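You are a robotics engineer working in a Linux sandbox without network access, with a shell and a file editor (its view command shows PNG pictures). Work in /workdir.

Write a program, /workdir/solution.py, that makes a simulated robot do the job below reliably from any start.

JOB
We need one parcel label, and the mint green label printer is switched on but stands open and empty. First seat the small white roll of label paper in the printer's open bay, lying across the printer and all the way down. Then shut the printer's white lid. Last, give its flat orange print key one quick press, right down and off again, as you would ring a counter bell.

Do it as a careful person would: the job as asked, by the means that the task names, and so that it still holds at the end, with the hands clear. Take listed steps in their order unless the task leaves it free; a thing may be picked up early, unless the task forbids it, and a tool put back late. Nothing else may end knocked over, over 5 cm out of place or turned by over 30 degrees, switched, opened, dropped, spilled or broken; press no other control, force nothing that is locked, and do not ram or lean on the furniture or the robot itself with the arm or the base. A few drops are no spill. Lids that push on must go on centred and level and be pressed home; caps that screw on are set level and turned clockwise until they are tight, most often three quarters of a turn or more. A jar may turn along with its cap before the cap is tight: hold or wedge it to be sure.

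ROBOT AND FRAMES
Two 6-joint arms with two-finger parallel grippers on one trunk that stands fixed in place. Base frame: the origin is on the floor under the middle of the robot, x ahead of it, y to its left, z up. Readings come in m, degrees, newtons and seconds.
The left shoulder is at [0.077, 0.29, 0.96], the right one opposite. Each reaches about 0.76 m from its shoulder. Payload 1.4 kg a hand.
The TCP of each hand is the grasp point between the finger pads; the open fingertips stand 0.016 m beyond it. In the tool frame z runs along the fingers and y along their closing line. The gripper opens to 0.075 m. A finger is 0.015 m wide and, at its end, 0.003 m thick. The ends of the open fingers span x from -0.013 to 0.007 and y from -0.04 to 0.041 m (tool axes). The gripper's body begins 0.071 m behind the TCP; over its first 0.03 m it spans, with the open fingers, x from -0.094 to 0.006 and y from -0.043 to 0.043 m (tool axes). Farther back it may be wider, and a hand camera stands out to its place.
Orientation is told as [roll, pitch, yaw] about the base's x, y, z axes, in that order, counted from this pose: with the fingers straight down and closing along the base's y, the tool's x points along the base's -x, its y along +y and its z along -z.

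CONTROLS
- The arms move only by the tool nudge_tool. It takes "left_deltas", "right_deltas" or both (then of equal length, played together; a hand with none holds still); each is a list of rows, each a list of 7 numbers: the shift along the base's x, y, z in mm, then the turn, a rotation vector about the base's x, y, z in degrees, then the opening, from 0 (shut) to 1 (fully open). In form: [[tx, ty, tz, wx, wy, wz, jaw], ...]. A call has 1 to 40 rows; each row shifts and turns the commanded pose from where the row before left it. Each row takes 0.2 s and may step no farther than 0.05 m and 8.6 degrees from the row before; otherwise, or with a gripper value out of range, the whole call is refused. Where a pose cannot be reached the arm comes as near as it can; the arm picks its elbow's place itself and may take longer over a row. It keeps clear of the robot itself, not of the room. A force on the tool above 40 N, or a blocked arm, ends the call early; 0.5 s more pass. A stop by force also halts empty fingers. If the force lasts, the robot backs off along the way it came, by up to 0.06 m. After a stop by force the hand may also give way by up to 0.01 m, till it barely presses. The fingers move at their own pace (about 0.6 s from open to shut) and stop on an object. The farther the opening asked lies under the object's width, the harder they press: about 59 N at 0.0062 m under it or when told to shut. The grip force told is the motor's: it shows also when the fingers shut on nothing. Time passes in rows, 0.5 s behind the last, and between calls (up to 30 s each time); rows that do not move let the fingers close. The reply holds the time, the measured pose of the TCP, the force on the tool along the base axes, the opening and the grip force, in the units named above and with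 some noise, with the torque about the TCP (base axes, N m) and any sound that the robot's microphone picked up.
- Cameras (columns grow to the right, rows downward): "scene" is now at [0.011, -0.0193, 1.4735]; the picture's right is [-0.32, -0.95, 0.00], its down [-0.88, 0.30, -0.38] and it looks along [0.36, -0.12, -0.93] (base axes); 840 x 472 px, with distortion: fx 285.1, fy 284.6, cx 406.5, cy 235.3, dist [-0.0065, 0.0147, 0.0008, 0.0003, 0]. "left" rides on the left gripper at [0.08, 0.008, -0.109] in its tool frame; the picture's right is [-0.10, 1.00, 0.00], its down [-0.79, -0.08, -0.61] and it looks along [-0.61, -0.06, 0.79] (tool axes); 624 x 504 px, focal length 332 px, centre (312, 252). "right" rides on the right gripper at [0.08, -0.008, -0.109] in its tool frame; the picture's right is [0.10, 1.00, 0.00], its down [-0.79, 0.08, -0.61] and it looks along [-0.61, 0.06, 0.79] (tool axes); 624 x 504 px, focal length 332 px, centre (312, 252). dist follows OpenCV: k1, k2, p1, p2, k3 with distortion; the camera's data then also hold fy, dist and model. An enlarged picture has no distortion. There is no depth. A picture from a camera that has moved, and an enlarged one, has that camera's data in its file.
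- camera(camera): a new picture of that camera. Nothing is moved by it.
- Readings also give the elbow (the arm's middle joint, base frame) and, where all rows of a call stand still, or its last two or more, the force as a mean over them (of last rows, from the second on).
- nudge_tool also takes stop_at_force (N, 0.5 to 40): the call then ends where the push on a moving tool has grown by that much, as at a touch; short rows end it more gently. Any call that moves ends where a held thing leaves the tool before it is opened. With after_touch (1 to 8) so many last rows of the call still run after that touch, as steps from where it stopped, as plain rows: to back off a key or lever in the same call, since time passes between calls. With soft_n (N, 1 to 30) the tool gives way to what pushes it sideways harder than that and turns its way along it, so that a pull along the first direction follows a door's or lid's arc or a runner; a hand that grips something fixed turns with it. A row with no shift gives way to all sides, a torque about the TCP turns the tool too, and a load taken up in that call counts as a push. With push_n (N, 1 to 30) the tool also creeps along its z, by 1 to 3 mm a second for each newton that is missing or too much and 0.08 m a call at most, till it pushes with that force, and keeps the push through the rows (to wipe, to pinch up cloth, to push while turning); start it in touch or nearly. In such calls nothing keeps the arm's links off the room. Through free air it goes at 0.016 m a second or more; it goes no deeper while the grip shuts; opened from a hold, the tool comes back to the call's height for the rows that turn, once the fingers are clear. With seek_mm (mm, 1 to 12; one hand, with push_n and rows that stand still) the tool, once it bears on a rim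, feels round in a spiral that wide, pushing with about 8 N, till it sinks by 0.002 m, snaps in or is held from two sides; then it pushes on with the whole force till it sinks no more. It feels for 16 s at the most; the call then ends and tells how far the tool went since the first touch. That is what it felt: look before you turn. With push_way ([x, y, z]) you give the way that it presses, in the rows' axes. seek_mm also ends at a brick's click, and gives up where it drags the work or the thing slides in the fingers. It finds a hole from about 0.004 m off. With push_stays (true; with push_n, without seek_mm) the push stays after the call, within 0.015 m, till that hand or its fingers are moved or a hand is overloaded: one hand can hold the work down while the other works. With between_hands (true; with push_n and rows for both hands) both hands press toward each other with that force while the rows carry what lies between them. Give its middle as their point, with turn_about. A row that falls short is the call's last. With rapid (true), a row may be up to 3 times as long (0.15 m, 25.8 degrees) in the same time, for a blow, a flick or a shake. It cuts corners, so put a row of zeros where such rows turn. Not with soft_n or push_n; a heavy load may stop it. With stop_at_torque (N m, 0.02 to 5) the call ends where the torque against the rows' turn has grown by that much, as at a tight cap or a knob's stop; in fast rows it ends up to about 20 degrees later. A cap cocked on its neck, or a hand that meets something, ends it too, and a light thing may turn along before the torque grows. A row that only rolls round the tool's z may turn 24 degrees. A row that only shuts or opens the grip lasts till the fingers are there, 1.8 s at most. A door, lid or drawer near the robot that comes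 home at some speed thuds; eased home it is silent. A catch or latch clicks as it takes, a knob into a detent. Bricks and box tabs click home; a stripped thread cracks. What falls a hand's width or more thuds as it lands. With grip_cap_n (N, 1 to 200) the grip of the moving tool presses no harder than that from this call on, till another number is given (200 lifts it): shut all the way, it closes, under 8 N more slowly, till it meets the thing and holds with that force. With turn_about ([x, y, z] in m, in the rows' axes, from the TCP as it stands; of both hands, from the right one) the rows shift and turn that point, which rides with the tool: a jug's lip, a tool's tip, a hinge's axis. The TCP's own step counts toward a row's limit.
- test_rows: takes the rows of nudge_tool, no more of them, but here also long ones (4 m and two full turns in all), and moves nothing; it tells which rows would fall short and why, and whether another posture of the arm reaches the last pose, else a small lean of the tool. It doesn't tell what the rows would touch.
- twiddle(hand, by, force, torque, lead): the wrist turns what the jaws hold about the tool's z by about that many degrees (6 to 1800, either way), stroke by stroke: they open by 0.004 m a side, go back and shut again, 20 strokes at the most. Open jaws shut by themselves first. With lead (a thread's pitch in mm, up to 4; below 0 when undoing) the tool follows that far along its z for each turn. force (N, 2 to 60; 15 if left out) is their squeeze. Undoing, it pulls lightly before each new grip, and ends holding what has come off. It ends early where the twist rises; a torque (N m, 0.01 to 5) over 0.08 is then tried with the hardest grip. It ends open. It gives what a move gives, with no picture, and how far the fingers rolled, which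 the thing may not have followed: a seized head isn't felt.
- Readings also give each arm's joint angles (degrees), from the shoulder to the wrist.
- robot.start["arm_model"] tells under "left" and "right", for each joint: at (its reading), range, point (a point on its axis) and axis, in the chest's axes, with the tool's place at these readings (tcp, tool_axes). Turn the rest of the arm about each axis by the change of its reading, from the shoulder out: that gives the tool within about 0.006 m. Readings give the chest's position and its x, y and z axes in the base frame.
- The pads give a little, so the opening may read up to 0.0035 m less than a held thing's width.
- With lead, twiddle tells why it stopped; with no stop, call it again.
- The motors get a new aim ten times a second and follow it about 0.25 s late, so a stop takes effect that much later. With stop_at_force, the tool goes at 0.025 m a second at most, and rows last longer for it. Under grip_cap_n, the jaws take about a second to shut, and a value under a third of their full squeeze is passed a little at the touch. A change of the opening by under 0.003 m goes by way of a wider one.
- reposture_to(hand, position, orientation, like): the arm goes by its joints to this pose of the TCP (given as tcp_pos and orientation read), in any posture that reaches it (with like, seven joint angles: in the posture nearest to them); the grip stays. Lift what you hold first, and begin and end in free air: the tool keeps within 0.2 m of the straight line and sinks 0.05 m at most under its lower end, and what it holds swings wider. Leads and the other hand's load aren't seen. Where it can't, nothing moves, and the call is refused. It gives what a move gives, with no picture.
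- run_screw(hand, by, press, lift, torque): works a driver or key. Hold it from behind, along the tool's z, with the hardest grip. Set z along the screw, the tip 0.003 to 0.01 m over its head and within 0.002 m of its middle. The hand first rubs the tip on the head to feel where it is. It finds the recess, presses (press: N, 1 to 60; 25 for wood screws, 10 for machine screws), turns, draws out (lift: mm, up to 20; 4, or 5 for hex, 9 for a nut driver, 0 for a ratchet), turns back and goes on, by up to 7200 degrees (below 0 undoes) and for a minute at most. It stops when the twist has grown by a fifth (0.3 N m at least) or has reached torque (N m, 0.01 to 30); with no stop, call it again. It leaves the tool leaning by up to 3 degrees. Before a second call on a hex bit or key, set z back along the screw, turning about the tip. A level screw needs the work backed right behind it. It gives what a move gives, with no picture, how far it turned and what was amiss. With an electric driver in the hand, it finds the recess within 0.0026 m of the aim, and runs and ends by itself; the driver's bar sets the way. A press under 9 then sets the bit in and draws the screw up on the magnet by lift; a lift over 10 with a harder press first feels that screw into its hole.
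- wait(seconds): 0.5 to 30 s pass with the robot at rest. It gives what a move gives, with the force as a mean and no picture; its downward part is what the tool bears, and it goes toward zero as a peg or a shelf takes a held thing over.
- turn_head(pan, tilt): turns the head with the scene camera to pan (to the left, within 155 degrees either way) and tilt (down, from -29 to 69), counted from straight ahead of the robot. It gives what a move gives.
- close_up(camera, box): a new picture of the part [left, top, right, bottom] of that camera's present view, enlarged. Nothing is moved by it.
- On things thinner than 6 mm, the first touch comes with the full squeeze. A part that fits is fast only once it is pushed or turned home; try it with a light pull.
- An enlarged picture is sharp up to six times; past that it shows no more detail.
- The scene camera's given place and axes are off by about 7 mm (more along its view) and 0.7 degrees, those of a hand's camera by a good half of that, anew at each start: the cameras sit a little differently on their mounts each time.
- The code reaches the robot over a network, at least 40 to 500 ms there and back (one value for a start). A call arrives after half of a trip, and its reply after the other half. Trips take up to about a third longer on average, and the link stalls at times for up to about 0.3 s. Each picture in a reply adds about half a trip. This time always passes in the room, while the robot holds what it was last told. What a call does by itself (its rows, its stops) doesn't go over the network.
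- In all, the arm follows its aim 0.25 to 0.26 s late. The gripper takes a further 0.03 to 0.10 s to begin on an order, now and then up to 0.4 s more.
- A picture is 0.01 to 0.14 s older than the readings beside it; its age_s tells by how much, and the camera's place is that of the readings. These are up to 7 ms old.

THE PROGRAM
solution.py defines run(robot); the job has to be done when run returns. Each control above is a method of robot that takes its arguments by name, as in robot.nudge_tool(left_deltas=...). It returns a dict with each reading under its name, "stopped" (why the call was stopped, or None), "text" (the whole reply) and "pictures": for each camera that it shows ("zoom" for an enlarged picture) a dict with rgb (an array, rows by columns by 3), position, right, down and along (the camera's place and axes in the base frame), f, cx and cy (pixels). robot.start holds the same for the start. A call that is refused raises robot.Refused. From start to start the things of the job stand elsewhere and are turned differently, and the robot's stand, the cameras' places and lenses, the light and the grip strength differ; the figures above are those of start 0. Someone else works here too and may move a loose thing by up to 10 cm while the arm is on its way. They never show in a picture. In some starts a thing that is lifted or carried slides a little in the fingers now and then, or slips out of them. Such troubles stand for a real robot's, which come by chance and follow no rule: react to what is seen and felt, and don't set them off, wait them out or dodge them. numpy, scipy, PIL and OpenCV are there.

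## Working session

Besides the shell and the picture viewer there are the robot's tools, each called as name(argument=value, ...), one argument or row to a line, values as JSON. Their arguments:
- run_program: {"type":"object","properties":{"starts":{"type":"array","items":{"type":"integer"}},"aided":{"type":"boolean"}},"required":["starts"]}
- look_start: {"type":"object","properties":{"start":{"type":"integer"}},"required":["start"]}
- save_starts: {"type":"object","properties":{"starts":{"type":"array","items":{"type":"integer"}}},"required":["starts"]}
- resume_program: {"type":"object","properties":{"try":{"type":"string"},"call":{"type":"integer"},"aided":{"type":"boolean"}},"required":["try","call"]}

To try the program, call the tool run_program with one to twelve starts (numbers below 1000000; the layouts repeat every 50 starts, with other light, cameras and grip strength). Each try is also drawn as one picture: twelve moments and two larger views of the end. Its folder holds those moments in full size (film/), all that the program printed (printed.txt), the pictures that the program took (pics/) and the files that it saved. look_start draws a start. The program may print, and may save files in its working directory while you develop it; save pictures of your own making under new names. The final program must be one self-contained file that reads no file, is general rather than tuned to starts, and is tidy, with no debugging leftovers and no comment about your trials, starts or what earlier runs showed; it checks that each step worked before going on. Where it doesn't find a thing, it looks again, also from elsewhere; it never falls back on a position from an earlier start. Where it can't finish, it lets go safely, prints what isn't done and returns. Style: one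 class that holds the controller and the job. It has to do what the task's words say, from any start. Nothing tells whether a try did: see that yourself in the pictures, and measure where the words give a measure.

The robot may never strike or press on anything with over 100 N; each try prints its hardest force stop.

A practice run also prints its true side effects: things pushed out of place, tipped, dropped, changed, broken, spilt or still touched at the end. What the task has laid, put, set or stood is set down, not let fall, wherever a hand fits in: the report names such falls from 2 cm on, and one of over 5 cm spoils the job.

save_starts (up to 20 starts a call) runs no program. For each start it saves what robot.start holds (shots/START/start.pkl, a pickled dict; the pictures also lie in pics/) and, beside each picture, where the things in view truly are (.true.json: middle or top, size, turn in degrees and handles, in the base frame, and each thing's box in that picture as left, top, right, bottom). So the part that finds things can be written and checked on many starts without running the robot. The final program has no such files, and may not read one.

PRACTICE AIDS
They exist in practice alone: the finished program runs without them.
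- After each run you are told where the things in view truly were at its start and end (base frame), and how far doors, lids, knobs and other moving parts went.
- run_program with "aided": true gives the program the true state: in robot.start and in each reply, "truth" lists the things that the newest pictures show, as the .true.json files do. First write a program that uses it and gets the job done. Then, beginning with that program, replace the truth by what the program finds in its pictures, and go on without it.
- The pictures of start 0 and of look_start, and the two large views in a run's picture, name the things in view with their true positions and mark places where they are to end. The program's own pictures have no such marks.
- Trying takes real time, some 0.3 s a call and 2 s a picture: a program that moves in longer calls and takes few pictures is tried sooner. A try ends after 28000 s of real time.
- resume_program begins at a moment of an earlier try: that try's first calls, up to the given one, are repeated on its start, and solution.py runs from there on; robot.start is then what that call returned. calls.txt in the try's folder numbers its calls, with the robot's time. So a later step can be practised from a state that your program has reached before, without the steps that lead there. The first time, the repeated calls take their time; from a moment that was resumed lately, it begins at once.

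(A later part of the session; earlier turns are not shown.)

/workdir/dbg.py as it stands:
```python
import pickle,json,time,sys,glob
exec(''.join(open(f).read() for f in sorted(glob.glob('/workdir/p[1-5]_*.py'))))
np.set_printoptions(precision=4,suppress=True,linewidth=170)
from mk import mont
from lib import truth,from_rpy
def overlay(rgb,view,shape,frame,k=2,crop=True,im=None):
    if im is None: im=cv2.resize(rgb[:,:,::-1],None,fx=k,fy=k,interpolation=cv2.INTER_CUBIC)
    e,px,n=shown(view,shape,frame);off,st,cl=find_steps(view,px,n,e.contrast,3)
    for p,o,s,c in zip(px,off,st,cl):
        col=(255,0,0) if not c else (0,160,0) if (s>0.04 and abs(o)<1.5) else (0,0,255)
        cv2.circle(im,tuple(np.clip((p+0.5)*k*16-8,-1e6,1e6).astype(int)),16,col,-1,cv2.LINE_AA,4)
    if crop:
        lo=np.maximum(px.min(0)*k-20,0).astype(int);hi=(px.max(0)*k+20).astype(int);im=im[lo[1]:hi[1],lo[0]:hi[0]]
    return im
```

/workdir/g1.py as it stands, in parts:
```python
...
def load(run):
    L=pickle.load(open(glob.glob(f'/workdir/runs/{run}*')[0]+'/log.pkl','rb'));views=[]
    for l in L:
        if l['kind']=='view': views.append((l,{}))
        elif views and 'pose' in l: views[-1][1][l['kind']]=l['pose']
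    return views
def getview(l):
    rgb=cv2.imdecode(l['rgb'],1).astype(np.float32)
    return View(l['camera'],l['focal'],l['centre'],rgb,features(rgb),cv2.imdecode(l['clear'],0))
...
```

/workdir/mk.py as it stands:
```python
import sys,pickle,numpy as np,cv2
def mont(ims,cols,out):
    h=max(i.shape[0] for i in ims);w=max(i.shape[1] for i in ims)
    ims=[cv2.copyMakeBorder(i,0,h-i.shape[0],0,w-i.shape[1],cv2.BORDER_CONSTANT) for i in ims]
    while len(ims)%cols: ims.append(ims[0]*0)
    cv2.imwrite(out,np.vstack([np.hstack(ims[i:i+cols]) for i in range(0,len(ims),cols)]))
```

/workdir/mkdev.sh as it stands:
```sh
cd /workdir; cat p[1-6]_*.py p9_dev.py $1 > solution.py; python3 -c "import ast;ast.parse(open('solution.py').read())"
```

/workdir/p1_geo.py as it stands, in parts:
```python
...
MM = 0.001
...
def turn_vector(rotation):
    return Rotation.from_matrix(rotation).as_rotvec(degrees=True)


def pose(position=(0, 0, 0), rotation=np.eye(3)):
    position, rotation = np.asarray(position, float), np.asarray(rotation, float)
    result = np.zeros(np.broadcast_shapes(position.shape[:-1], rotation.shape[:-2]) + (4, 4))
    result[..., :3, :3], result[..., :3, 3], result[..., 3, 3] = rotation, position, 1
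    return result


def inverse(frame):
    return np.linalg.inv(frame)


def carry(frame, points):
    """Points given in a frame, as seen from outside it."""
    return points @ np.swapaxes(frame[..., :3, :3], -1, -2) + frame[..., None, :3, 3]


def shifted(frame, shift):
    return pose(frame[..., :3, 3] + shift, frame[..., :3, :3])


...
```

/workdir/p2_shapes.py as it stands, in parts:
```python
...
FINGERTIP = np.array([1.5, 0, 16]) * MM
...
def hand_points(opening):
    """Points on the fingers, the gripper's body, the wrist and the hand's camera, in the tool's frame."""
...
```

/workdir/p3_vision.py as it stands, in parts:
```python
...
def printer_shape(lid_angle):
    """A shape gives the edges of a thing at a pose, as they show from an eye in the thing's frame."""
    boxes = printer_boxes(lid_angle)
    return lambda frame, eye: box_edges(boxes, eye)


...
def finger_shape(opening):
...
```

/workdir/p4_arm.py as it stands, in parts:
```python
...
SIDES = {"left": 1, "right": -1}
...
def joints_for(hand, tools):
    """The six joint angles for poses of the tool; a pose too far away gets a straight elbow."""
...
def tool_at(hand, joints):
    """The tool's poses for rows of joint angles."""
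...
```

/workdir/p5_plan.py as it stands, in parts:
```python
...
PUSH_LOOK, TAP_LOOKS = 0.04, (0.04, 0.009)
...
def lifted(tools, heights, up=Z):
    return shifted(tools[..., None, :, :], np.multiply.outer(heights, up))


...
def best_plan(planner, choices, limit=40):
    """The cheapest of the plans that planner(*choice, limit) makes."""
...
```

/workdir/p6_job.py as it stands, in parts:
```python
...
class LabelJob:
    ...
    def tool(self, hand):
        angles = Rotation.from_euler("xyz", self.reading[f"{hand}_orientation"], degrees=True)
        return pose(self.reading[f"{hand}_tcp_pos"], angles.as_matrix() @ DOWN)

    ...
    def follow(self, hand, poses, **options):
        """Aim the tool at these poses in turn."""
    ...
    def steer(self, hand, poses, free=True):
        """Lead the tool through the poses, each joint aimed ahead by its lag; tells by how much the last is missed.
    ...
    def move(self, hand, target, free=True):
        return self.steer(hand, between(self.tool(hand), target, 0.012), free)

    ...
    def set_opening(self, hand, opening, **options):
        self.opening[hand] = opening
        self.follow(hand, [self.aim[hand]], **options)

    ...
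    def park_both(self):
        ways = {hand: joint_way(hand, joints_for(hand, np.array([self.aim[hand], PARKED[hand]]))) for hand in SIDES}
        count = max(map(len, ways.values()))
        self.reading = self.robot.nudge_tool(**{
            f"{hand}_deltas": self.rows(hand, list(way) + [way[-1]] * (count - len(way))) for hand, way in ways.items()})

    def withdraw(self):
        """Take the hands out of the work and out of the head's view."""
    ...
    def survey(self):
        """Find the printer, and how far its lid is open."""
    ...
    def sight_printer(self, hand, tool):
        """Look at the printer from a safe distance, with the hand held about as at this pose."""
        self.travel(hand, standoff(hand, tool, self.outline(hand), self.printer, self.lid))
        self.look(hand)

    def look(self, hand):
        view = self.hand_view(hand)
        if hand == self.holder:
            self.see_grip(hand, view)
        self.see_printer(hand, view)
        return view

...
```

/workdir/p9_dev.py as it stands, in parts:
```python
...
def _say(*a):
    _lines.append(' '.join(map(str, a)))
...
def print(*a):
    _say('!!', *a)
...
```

```bash
cd /workdir; grep -B7 -A1 't169.2' runs/015*/dev.txt | cut -c1-420; grep -n ' 16[5-9]\.' runs/015*/calls.txt; python3 lv.py 015 17,29,37,39,44,$(($(grep -c '^view' runs/015*/dev.txt)-1)) 0.8
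```

```text
== tap_key
  t164.2 r n17 d [ 222  421 -127] Fz -1.0 op 0.0752   miss [-3.6  0.4 -1.4]
view 35 right 0.88 <0.91/320> printer [396.1  -2.  751.7] y-26.1 [-0.8  0.4] tip [ 71.4  19.1 106.3]
  t166.5 r n3 d [ 7  6 -1] Fz -2.7 op 0.0431   miss [-0.9  1.2  2.8]
view 36 right 0.88 printer [395.1  -1.8 751.8] y-25.9 [-0.9  0.3] tip [ 76.5  28.8 109.3]
  t168.0 r n3 d [ -3  -1 -40] Fz 0.7 op 0.0001   miss [0.2 0.5 0.3]
view 37 right 0.88 printer [396.7  -2.6 751.7] y-25.9 [-0.7  0.6] tip [75.3 29.1 75.5]
  t169.2 r n3 d [ 5  0 26] Fz 1.6 op 0.0001 stopped in row 2 (right hand): the force on the tool passed its limit at 40 N (the readings are from after the stop); the commanded pose is now the measured one ['heard: click, click, click, click', 'stops so far: 1, the hardest at 40 N', 'stopped in row 2 (right hand): the force on the tool passed its limit at 40 N (the readings are from after the stop); the commanded pose
!! Trying again: the arm was stopped on its way.
86:86 166.5 s nudge_tool
87:87 166.6 s camera
88:88 168.0 s nudge_tool
89:89 168.1 s camera
90:90 169.2 s nudge_tool
```

View /workdir/v/lv.png

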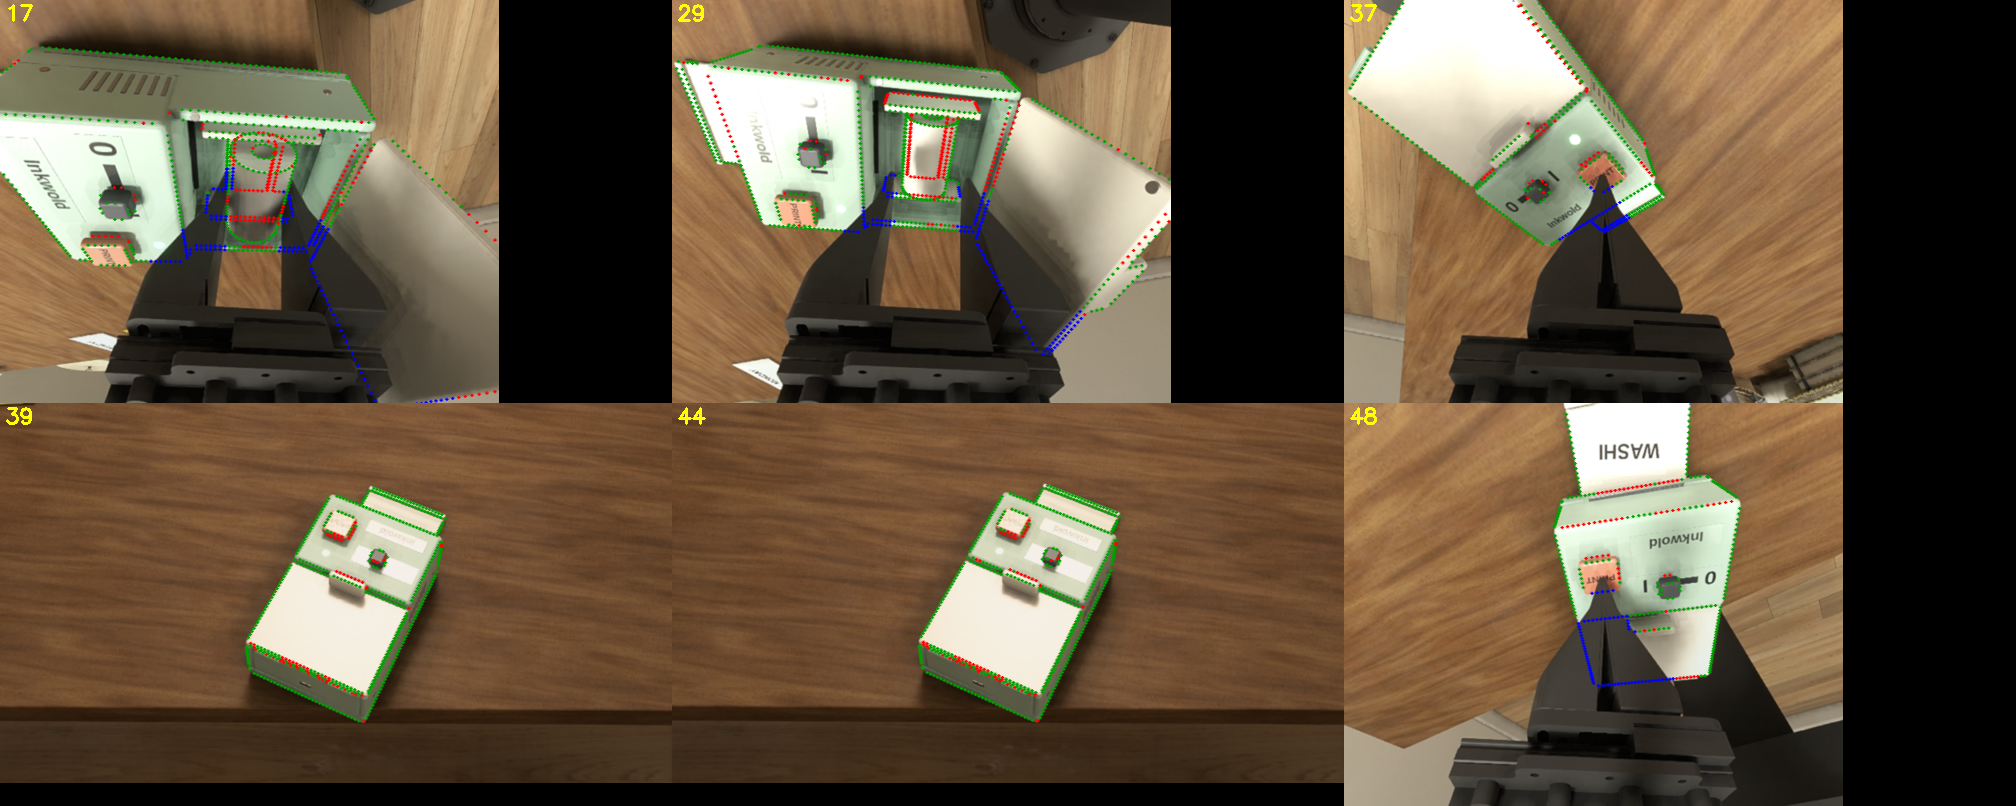

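```bash
cd /workdir; cat > e7.py <<'EOF'

def run(robot):
    r = robot.wait(seconds=0.5); z0 = r['right_tcp_pos'][2]
    def heard(r): return [l for l in r['text'].split('\n') if l.startswith(('heard', 'stopped'))]
    def go(dz, **o):
        return robot.nudge_tool(right_deltas=[[0, 0, d, 0, 0, 0, 0] for d in dz], **o)
    out = []
    # slow staircase: where does it click?
    for k in range(11):
        r = go([-2]); out.append(f"{-2 * (k + 1)} z {(r['right_tcp_pos'][2] - z0) * 1e3:.1f} F {r['right_ft_force'][2]} {heard(r)}")
    for k in range(8):
        r = go([2]); out.append(f"{-22 + 2 * (k + 1)} z {(r['right_tcp_pos'][2] - z0) * 1e3:.1f} F {r['right_ft_force'][2]} {heard(r)}")
    go([16]); go([-10])
    for n, step in ((3, 4), (3, 5), (4, 4), (3, 6), (4, 5), (3, 7), (4, 6), (3, 8), (4, 7), (3, 9), (2, 10), (2, 12), (5, 6), (6, 6)):
        r = go([-step] * n + [n * step + 10]); out.append(f"{n}x{step} {heard(r)}")
        if r['stopped']: break
        go([-10])
    open('dev.txt', 'w').write('\n'.join(out) + '\n')
EOF
sh mkdev.sh e7.py
```

```text
(no output)
```

resume_program(
  try="015_start10",
  call=89,
  aided=true,
)

```text
start 10: the program ran to its end; ended at 219 s after 50 calls; force stops 0; side effects: none; picture: runs/016_start10/film.png
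truly, at the start (base frame, m): thermal label roll middle [0.454, -0.162, 0.766], turned 30.0 degrees; printer roll bay top [0.397, -0.005, 0.762], turned 65.0 degrees; printer roll lid middle [0.349, 0.017, 0.846], turned to 105.0 degrees (shut 0.0, open 105.0); print key middle [0.479, -0.013, 0.813], slid to -0.0 (shut 0.0, open 0.002); printer power switch middle [0.448, -0.043, 0.813], slid to 0.012 (shut 0.0, open 0.012); label printer middle [0.45, -0.03, 0.779], turned 65.0 degrees
truly, at the end (base frame, m): thermal label roll middle [0.396, -0.006, 0.778], turned 63.0 degrees; printer roll bay top [0.397, -0.005, 0.762], turned 65.0 degrees; printer roll lid middle [0.396, -0.005, 0.802], turned to -0.0 degrees (shut 0.0, open 105.0); print key middle [0.479, -0.013, 0.814], slid to -0.0 (shut 0.0, open 0.002); printer power switch middle [0.448, -0.043, 0.813], slid to 0.012 (shut 0.0, open 0.012); label printer middle [0.45, -0.03, 0.779], turned 65.0 degrees; cardboard offcut middle [0.88, -0.06, 0.752], turned -60.0 degrees; index card middle [0.69, 0.34, 0.751], turned -87.0 degrees
truly, parts that move: printer roll lid turns from 0 (shut) to 105 (open) degrees: 105 at the start, -0 to 105 on the way, -0 at the end; print key slides from 0 (shut) to 2 (open) mm: -0 at the start, -0 to 2.2 on the way, -0 at the end; printer power switch slides from 0 (shut) to 12 (open) mm: 12 at the start, 12 to 12 on the way, 12 at the end
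```

```bash
cd /workdir; cat $(ls -d runs/* | tail -1)/dev.txt | cut -c1-150
```

```text
-2 z -0.7 F 1.4 []
-4 z -2.2 F 0.8 []
-6 z -3.6 F 2.8 []
-8 z -4.1 F 2.9 ['heard: click']
-10 z -4.9 F 4.0 []
-12 z -5.0 F 4.0 []
-14 z -5.1 F 5.3 []
-16 z -5.2 F 6.3 []
-18 z -5.5 F 7.9 []
-20 z -5.6 F 6.1 []
-22 z -5.8 F 6.2 []
-20 z -5.7 F 6.3 []
-18 z -5.7 F 4.7 []
-16 z -5.5 F 4.1 []
-14 z -5.3 F 2.9 []
-12 z -5.3 F 2.0 []
-10 z -3.8 F 0.8 []
-8 z -3.6 F 2.4 []
-6 z -3.6 F 0.9 []
3x4 []
3x5 ['heard: click']
4x4 ['heard: click']
3x6 ['heard: click']
4x5 ['heard: click']
3x7 ['heard: click']
4x6 ['heard: click']
3x8 ['heard: click']
4x7 ['heard: click']
3x9 ['heard: click, click']
2x10 ['heard: click']
2x12 ['heard: click, click']
5x6 ['heard: click']
6x6 ['heard: click']
```

```bash
cd /workdir; cat > g2.py <<'EOF'
from g1 import *
np.set_printoptions(precision=1)
V=load('015')
for i in (35,36,37):
    l,fs=V[i];T=inverse(fs['printer'])@l['tool']
    print(i,'lean',np.degrees(np.arccos(-T[2,2])).round(1),T[:3,2],'lowest',carry(T,hand_points(0))[:,2].min()*1e3,'tcp',l['tool'][:3,3]*1e3,'mount',(inverse(l['tool'])@l['camera'])[:3,3]*1e3)
print(l['truth']['print key'])
for r in('011','013','014'):
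    l=[l for l,_ in load(r) if l['hand']=='right'][-1];print(r,(inverse(l['tool'])@l['camera'])[:3,3]*1e3)
l,fs=V[13];print((inverse(l['tool'])@l['camera'])[:3,3]*1e3)
ims=[]
for i in (35,37):
    l,fs=V[i];v=getview(l);rgb=v.rgb.astype(np.uint8);k=4
    im=cv2.resize(rgb[:,:,::-1],None,fx=k,fy=k,interpolation=cv2.INTER_CUBIC)
    overlay(rgb,v._replace(clear=np.ones_like(v.clear)),finger_shape(l['opening']),l['tool'],k,False,im)
    overlay(rgb,v,printer_shape(0),fs['printer'],k,False,im)
    ims.append(im[150*k:300*k,210*k:430*k])
mont(ims,2,'v/g1.png')
EOF
python3 g2.py
```

```text
35 lean 0.9 [ 0. -0. -1.] lowest 106.24225233640756 tcp [470.1 -19.  873.2] mount [  82.3  -11.4 -107.9]
36 lean 0.4 [ 0.  0. -1.] lowest 109.26195529470833 tcp [478.3 -12.1 876.1] mount [  82.3  -11.4 -107.9]
37 lean 0.1 [-0. -0. -1.] lowest 75.47327703706564 tcp [478.2 -11.9 842.6] mount [  82.3  -11.4 -107.9]
{'name': 'print key', 'centre': [0.479, -0.013, 0.814], 'moves': 'slides', 'axis': [0.0, 0.0, -1.0], 'now': -0.0, 'shut_open': [0.0, 0.002]}
011 [  82.2  -11.5 -107.8]
013 [  82.1  -11.6 -107.7]
014 [  82.1  -11.5 -107.8]
[  82.2  -11.4 -107.7]
```

View /workdir/v/g1.png

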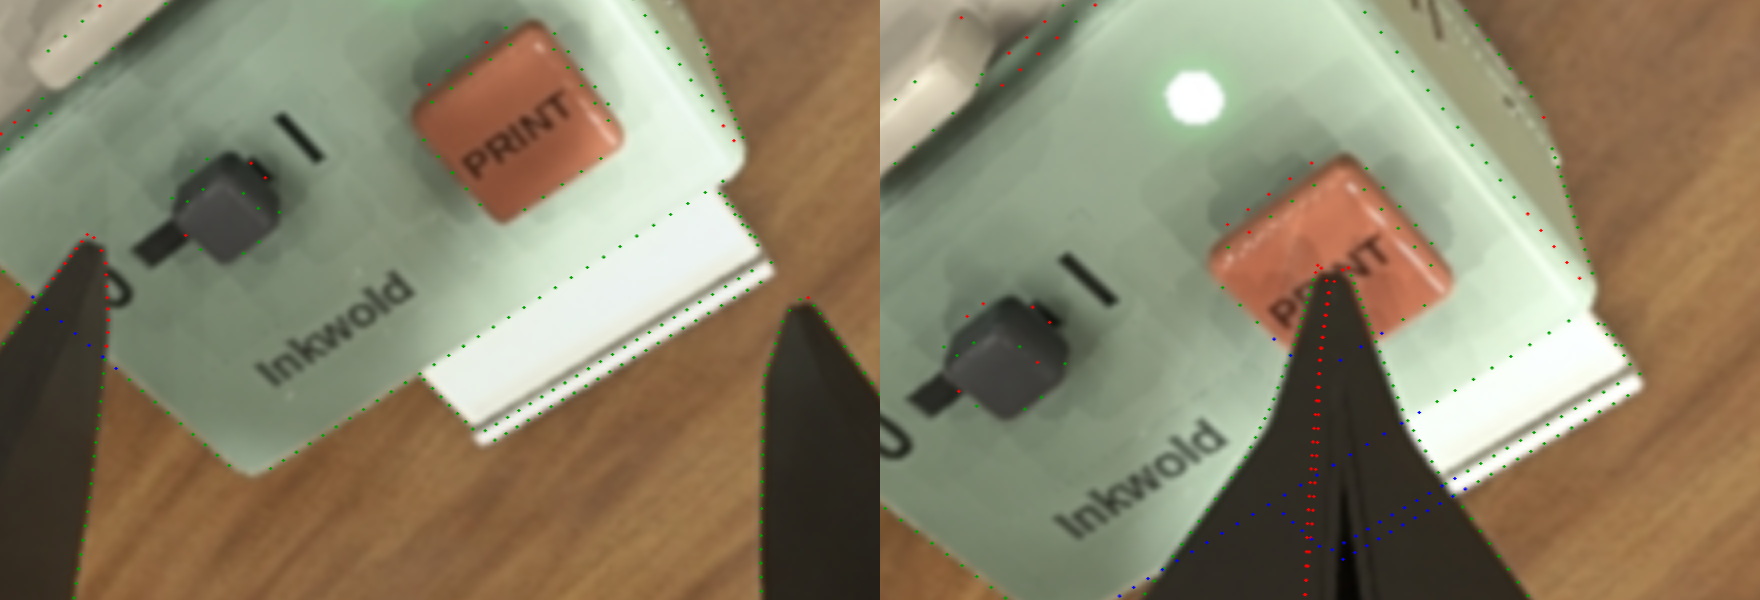

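```bash
cd /workdir; cat > e8.py <<'EOF'

def _run(self):
    self.park_both(); self.survey()
    plan = best_plan(plan_tap, [(hand, self.printer) for hand in SIDES]); hand = plan.hand
    self.sight_printer(hand, self.printer @ shifted(plan.pose, TAP_LOOKS[0] * Z))
    self.set_opening(hand, 0)
    def low(): return round(carry(inverse(self.printer) @ self.tool(hand), hand_points(0))[:, 2].min() * 1e3, 1)
    def hover():
        self.move(hand, self.printer @ shifted(plan.pose, 0.025 * Z)); self.move(hand, self.printer @ shifted(plan.pose, 0.009 * Z))
    hover(); self.look(hand); hover(); self.look(hand)
    _say('XX lean', round(np.degrees(np.arccos(-plan.pose[2, 2]))), hand, 'hover', low())
    zs = []
    for k in range(14):
        self.follow(hand, [shifted(self.aim[hand], -0.002 * Z)]); zs.append(f"{low()}{'*' * self.reading['text'].count('click')}")
    self.look(hand); _say('XX', *zs, 'seen', low())
    out = []
    for prof in ([4, -1, -6, -18], [4, -1, -6, -11, -16], [4, -1, -6, -14], [4, -1, -5, -10], [3, -3, -9, -15, -21], [5, 1, -3, -7, -22]):
        for rep in range(2):
            hover()
            try: self.steer(hand, self.printer @ lifted(plan.pose, np.array(prof + [20]) * MM), free=False)
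            except Setback: out.append('STOP')
            out.append(self.reading['text'].count('click'))
        out.append('|')
    _say('XX', *out)
    self.withdraw()
LabelJob.run = _run
EOF
sh mkdev.sh e8.py
```

```text
(no output)
```

run_program(
  starts=[10,5,8,9],
  aided=true,
)

```text
start 10: the program ran to its end; ended at 84 s after 66 calls; force stops 2, the hardest at 40 N; side effects: none; picture: runs/017_start10/film.png
truly, at the start (base frame, m): thermal label roll middle [0.454, -0.162, 0.766], turned 30.0 degrees; printer roll bay top [0.397, -0.005, 0.762], turned 65.0 degrees; printer roll lid middle [0.349, 0.017, 0.846], turned to 105.0 degrees (shut 0.0, open 105.0); print key middle [0.479, -0.013, 0.813], slid to -0.0 (shut 0.0, open 0.002); printer power switch middle [0.448, -0.043, 0.813], slid to 0.012 (shut 0.0, open 0.012); label printer middle [0.45, -0.03, 0.779], turned 65.0 degrees
truly, at the end (base frame, m): thermal label roll middle [0.454, -0.162, 0.766], turned 30.0 degrees; printer roll bay top [0.397, -0.005, 0.762], turned 65.0 degrees; printer roll lid middle [0.349, 0.017, 0.846], turned to 105.0 degrees (shut 0.0, open 105.0); print key middle [0.479, -0.013, 0.814], slid to -0.0 (shut 0.0, open 0.002)
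truly, parts that move: printer roll lid turns from 0 (shut) to 105 (open) degrees: 105 at the start, 105 to 105 on the way, 105 at the end; print key slides from 0 (shut) to 2 (open) mm: -0 at the start, -0 to 2.2 on the way, -0 at the end; printer power switch slides from 0 (shut) to 12 (open) mm: 12 at the start, 12 to 12 on the way, 12 at the end

start 5: the program ran to its end; ended at 98 s after 66 calls; force stops 0; side effects: none; picture: runs/017_start5/film.png
truly, at the start (base frame, m): thermal label roll middle [0.548, -0.271, 0.766], turned 86.0 degrees; printer roll bay top [0.615, -0.003, 0.762], turned 6.0 degrees; printer roll lid middle [0.61, 0.049, 0.846], turned to 105.0 degrees (shut 0.0, open 105.0); print key middle [0.65, -0.077, 0.813], slid to -0.0 (shut 0.0, open 0.002); printer power switch middle [0.609, -0.066, 0.813], slid to 0.012 (shut 0.0, open 0.012); label printer middle [0.621, -0.061, 0.779], turned 6.0 degrees
truly, at the end (base frame, m): thermal label roll middle [0.548, -0.271, 0.766], turned 86.0 degrees; printer roll bay top [0.615, -0.003, 0.762], turned 6.0 degrees; printer roll lid middle [0.609, 0.05, 0.846], turned to 105.0 degrees (shut 0.0, open 105.0); print key middle [0.651, -0.077, 0.814], slid to -0.0 (shut 0.0, open 0.002)
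truly, parts that move: printer roll lid turns from 0 (shut) to 105 (open) degrees: 105 at the start, 105 to 105 on the way, 105 at the end; print key slides from 0 (shut) to 2 (open) mm: -0 at the start, -0 to 2.2 on the way, -0 at the end; printer power switch slides from 0 (shut) to 12 (open) mm: 12 at the start, 12 to 12 on the way, 12 at the end; wax warmer switch slides from 0 (shut) to 12 (open) mm: 0 at the start, 0 to 0 on the way, 0 at the end

start 8: the program ran to its end; ended at 88 s after 66 calls; force stops 0; side effects: none; picture: runs/017_start8/film.png
truly, at the start (base frame, m): thermal label roll middle [0.358, -0.039, 0.766], turned -33.0 degrees; printer roll bay top [0.459, 0.142, 0.762], turned -141.0 degrees; printer roll lid middle [0.492, 0.101, 0.846], turned to 105.0 degrees (shut 0.0, open 105.0); print key middle [0.389, 0.185, 0.813], slid to -0.0 (shut 0.0, open 0.002); printer power switch middle [0.43, 0.198, 0.813], slid to 0.012 (shut 0.0, open 0.012); label printer middle [0.422, 0.188, 0.779], turned -141.0 degrees; index card middle [0.64, 0.39, 0.751], turned -87.0 degrees
truly, at the end (base frame, m): thermal label roll middle [0.358, -0.039, 0.766], turned -33.0 degrees; printer roll bay top [0.459, 0.142, 0.762], turned -141.0 degrees; printer roll lid middle [0.492, 0.101, 0.846], turned to 105.0 degrees (shut 0.0, open 105.0); print key middle [0.389, 0.185, 0.814], slid to -0.0 (shut 0.0, open 0.002); printer power switch middle [0.43, 0.198, 0.813], slid to 0.012 (shut 0.0, open 0.012); label printer middle [0.423, 0.188, 0.779], turned -141.0 degrees
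truly, parts that move: printer roll lid turns from 0 (shut) to 105 (open) degrees: 105 at the start, 105 to 105 on the way, 105 at the end; print key slides from 0 (shut) to 2 (open) mm: -0 at the start, -0 to 2.2 on the way, -0 at the end; printer power switch slides from 0 (shut) to 12 (open) mm: 12 at the start, 12 to 12 on the way, 12 at the end

start 9: the program ran to its end; ended at 84 s after 66 calls; force stops 0; side effects: none; picture: runs/017_start9/film.png
truly, at the start (base frame, m): thermal label roll middle [0.486, -0.279, 0.766], turned 141.0 degrees; printer roll lid middle [0.721, 0.023, 0.846], turned to 105.0 degrees (shut 0.0, open 105.0); print key middle [0.598, -0.028, 0.813], slid to -0.0 (shut 0.0, open 0.002); printer power switch middle [0.605, 0.014, 0.813], slid to 0.012 (shut 0.0, open 0.012); label printer middle [0.611, 0.003, 0.779], turned -80.0 degrees
truly, at the end (base frame, m): thermal label roll middle [0.486, -0.279, 0.766], turned 141.0 degrees; printer roll lid middle [0.721, 0.023, 0.846], turned to 105.0 degrees (shut 0.0, open 105.0); print key middle [0.598, -0.028, 0.814], slid to -0.0 (shut 0.0, open 0.002)
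truly, parts that move: printer roll lid turns from 0 (shut) to 105 (open) degrees: 105 at the start, 105 to 105 on the way, 105 at the end; print key slides from 0 (shut) to 2 (open) mm: -0 at the start, -0 to 2.2 on the way, -0 at the end; printer power switch slides from 0 (shut) to 12 (open) mm: 12 at the start, 12 to 12 on the way, 12 at the end
```

```bash
cd /workdir; grep XX runs/017*/dev.txt | cut -c6-200
```

```text
017_start10/dev.txt:XX lean 0 right hover 75.6
017_start10/dev.txt:XX 74.2 74.1 71.4 71.3 71.0 68.8 68.4 67.2 67.0 65.8* 65.1 65.1 65.0 64.8 seen 65.4
017_start10/dev.txt:XX 1 1 | 1 1 | 1 STOP 4 | 1 1 | 1 1 | 1 STOP 2 |
017_start5/dev.txt:XX lean 32 right hover 79.3
017_start5/dev.txt:XX 75.9 73.6 72.0 70.8 67.5 67.4 65.9 65.7* 65.3** 65.0* 64.8* 64.3 64.0* 64.4 seen 65.2
017_start5/dev.txt:XX 3 3 | 4 4 | 4 4 | 3 3 | 4 4 | 4 3 |
017_start8/dev.txt:XX lean 0 left hover 75.2
017_start8/dev.txt:XX 73.4 71.5 69.5 67.4 66.7 65.9* 65.3 65.2 65.2 65.1 65.0 65.0 64.9 64.9 seen 65.5
017_start8/dev.txt:XX 1 1 | 1 1 | 1 1 | 1 1 | 2 1 | 1 1 |
017_start9/dev.txt:XX lean 24 right hover 78.0
017_start9/dev.txt:XX 73.4 73.0 72.2 70.0 68.2 67.5 65.6* 65.5 66.0* 65.8 65.5 65.3 65.1 65.2 seen 65.8
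017_start9/dev.txt:XX 1 1 | 1 1 | 1 1 | 2 1 | 1 1 | 1 2 |
```

```bash
cd /workdir; cat > g3.py <<'EOF'
from dbg import *
np.set_printoptions(precision=1)
def jac(hand,q):
    T0=tool_at(hand,q);Ts=tool_at(hand,q+0.01*np.eye(6))
    return np.array([np.r_[T[:3,3]-T0[:3,3],np.radians(turn_vector(T[:3,:3]@T0[:3,:3].T))] for T in Ts]).T/np.radians(0.01)
A=[];B=[]
for run in sorted(glob.glob('runs/017*'))+sorted(glob.glob('runs/012*')):
    L=pickle.load(open(run+'/log.pkl','rb'));a=[];b=[];P=None
    for l in L:
        if l['kind']=='printer':P=l['pose']
        if l['kind']!='move' or len(l['poses'])>1: continue
        h=l['hand'];r=l['reading'];q=np.delete(r[[k for k in r if 'joint' in k and h in k][0]],2);c=joints_for(h,l['poses'][-1])
        if q[2]<35 and '012' in run: continue
        tau=jac(h,q).T@np.r_[r[h+'_ft_force'],r[h+'_torque']];a.append(np.radians(c-q));b.append(-tau)
        if run.endswith('017_start5'): print(carry(inverse(P)@l['tool'],FINGERTIP[None])[0]*1e3,q,c-q,r[h+'_ft_force'],r['text'].count('click'))
    a=np.array(a);b=np.array(b)
    print(run,[ (round(np.polyfit(a[:,j],b[:,j],1)[0]),round(np.corrcoef(a[:,j],b[:,j])[0,1].item(),2)) for j in range(6)])
EOF
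python3 g3.py; python3 lv.py 017_start5 3,5 1.3
```

```text
runs/017_start10 [(-36, -0.21), (49, 0.35), (33, 0.27), (-12, -0.1), (-16, -0.3), (29, 0.36)]
[ 84.8  20.2 119.5] [  25.5   53.3   57.9   37.    92.4 -100.9] [-0.1  0.1  0.1 -0.2 -0.  -0.1] [-6.3, -2.5, -1.4] 0
[78.8 33.2 82. ] [  25.2   56.8   61.5   27.5   91.7 -104.4] [-0.1  1.   0.7 -0.1  0.1  0. ] [2.6, 2.0, 1.9] 0
[79.2 32.1 78. ] [  25.2   57.    61.7   27.5   91.7 -104.4] [-0.1  0.8  0.5 -0.5  0.2 -0.1] [0.2, 0.6, 1.3] 0
[79.4 31.1 75.7] [  25.2   57.    62.2   27.1   91.7 -104.4] [-0.1  0.9  0.2 -0.4  0.2 -0.1] [0.0, 0.9, 2.1] 0
[78.9 30.8 74.1] [  25.2   57.2   62.3   26.9   91.7 -104.4] [-0.1  0.9  0.3 -0.5  0.2 -0.1] [-4.8, -2.9, 1.8] 0
[79.1 31.5 72.9] [  25.2   57.3   62.3   26.5   91.7 -104.4] [-0.1  1.   0.4 -0.5  0.2 -0.1] [0.1, 0.1, 2.7] 0
[79.7 30.5 69.6] [  25.2   57.5   62.7   26.2   91.7 -104.4] [-0.1  0.9  0.1 -0.5  0.2 -0.1] [-6.6, -2.2, 2.2] 0
[79.2 31.5 69.5] [  25.2   57.6   62.7   25.9   91.7 -104.4] [-0.1  1.   0.3 -0.5  0.2 -0.1] [1.3, 1.9, 1.6] 0
[78.9 31.5 68. ] [  25.2   57.7   62.7   25.7   91.7 -104.4] [-0.1  1.1  0.4 -0.6  0.2 -0.1] [-3.8, -1.8, 2.5] 0
[79.  32.6 67.8] [  25.2   57.8   62.7   25.4   91.7 -104.4] [-0.1  1.2  0.5 -0.6  0.2 -0.1] [-2.3, -0.5, 3.0] 1
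[78.8 33.2 67.4] [  25.2   57.9   62.7   25.1   91.7 -104.4] [-0.1  1.2  0.7 -0.6  0.2 -0.1] [-3.2, -0.6, 2.8] 2
[78.6 34.4 67.1] [  25.2   58.    62.7   24.7   91.7 -104.4] [-0.1  1.3  0.8 -0.5  0.2 -0.1] [-1.3, -0.4, 2.5] 1
[78.  34.8 67. ] [  25.2   58.1   62.7   24.4   91.7 -104.4] [-0.1  1.4  0.9 -0.5  0.2 -0.1] [-2.0, -0.7, 2.7] 1
[78.3 35.3 66.5] [  25.2   58.2   62.9   24.    91.7 -104.4] [-0.1  1.5  0.8 -0.4  0.2 -0.1] [-5.7, -2.2, 2.6] 0
[78.1 36.7 66.2] [  25.2   58.3   62.9   23.6   91.8 -104.4] [-0.1  1.6  0.9 -0.3  0.1 -0.1] [-1.5, -0.6, 3.9] 1
[77.9 37.6 66.6] [  25.1   58.3   63.    23.1   91.8 -104.4] [ 0.   1.8  0.9 -0.1  0.1 -0.1] [3.5, 2.4, 4.3] 0
[80.  31.  77.2] [  25.1   56.5   63.2   26.5   91.4 -104.2] [ 0.1  1.  -0.5  0.7  0.2  0.2] [-9.9, -4.1, 1.7] 0
[79.5 33.7 84.1] [  25.    56.2   62.3   27.1   91.3 -104.2] [ 0.1  1.3  0.4  0.1 -0.   0.2] [2.3, 2.5, 2.6] 0
[77.  33.3 84.3] [  25.3   56.3   62.1   27.3   91.4 -104.1] [-0.1  1.2  0.6 -0.1  0.2  0.1] [-1.9, -1.0, 3.0] 0
[79.8 33.1 79.5] [  25.    56.6   62.4   26.8   91.3 -104.1] [0.1 0.9 0.3 0.4 0.1 0.1] [-8.5, -3.7, 1.5] 0
[80.  32.9 80.4] [  25.    56.8   61.6   27.9   91.3 -104. ] [-0.1  0.7  1.1 -0.7 -0.2 -0. ] [5.8, 2.8, 1.3] 0
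[79.3 32.8 81.2] [  25.1   56.6   61.9   27.6   91.4 -104. ] [ 0.   0.9  0.8 -0.4 -0.2 -0.1] [-5.4, -2.1, 2.1] 0
[ 381.4 -417.7  240.3] [-30.4   0.4  99.9  79.6  90.1 -30.6] [-0.3 -0.1 -0.1  0.2 -0.1 -0.1] [1.4, -0.4, 0.7] 0
runs/017_start5 [(0, -0.0), (88, 0.73), (106, 0.56), (-39, -0.27), (-10, -0.16), (-12, -0.15)]
runs/017_start8 [(-4, -0.04), (72, 0.97), (76, 0.79), (1, 0.06), (31, 0.43), (13, 0.46)]
runs/017_start9 [(-9, -0.04), (68, 0.78), (72, 0.46), (-29, -0.29), (11, 0.18), (1, 0.01)]
runs/012_start10 [(37, 0.62), (-14, -0.23), (138, 0.64), (-95, -0.46), (-5, -0.24), (10, 0.65)]
runs/012_start21 [(53, 0.68), (-17, -0.27), (96, 0.53), (-54, -0.33), (-6, -0.32), (11, 0.65)]
runs/012_start3 [(43, 0.61), (-20, -0.29), (110, 0.48), (-46, -0.23), (-4, -0.19), (12, 0.73)]
```

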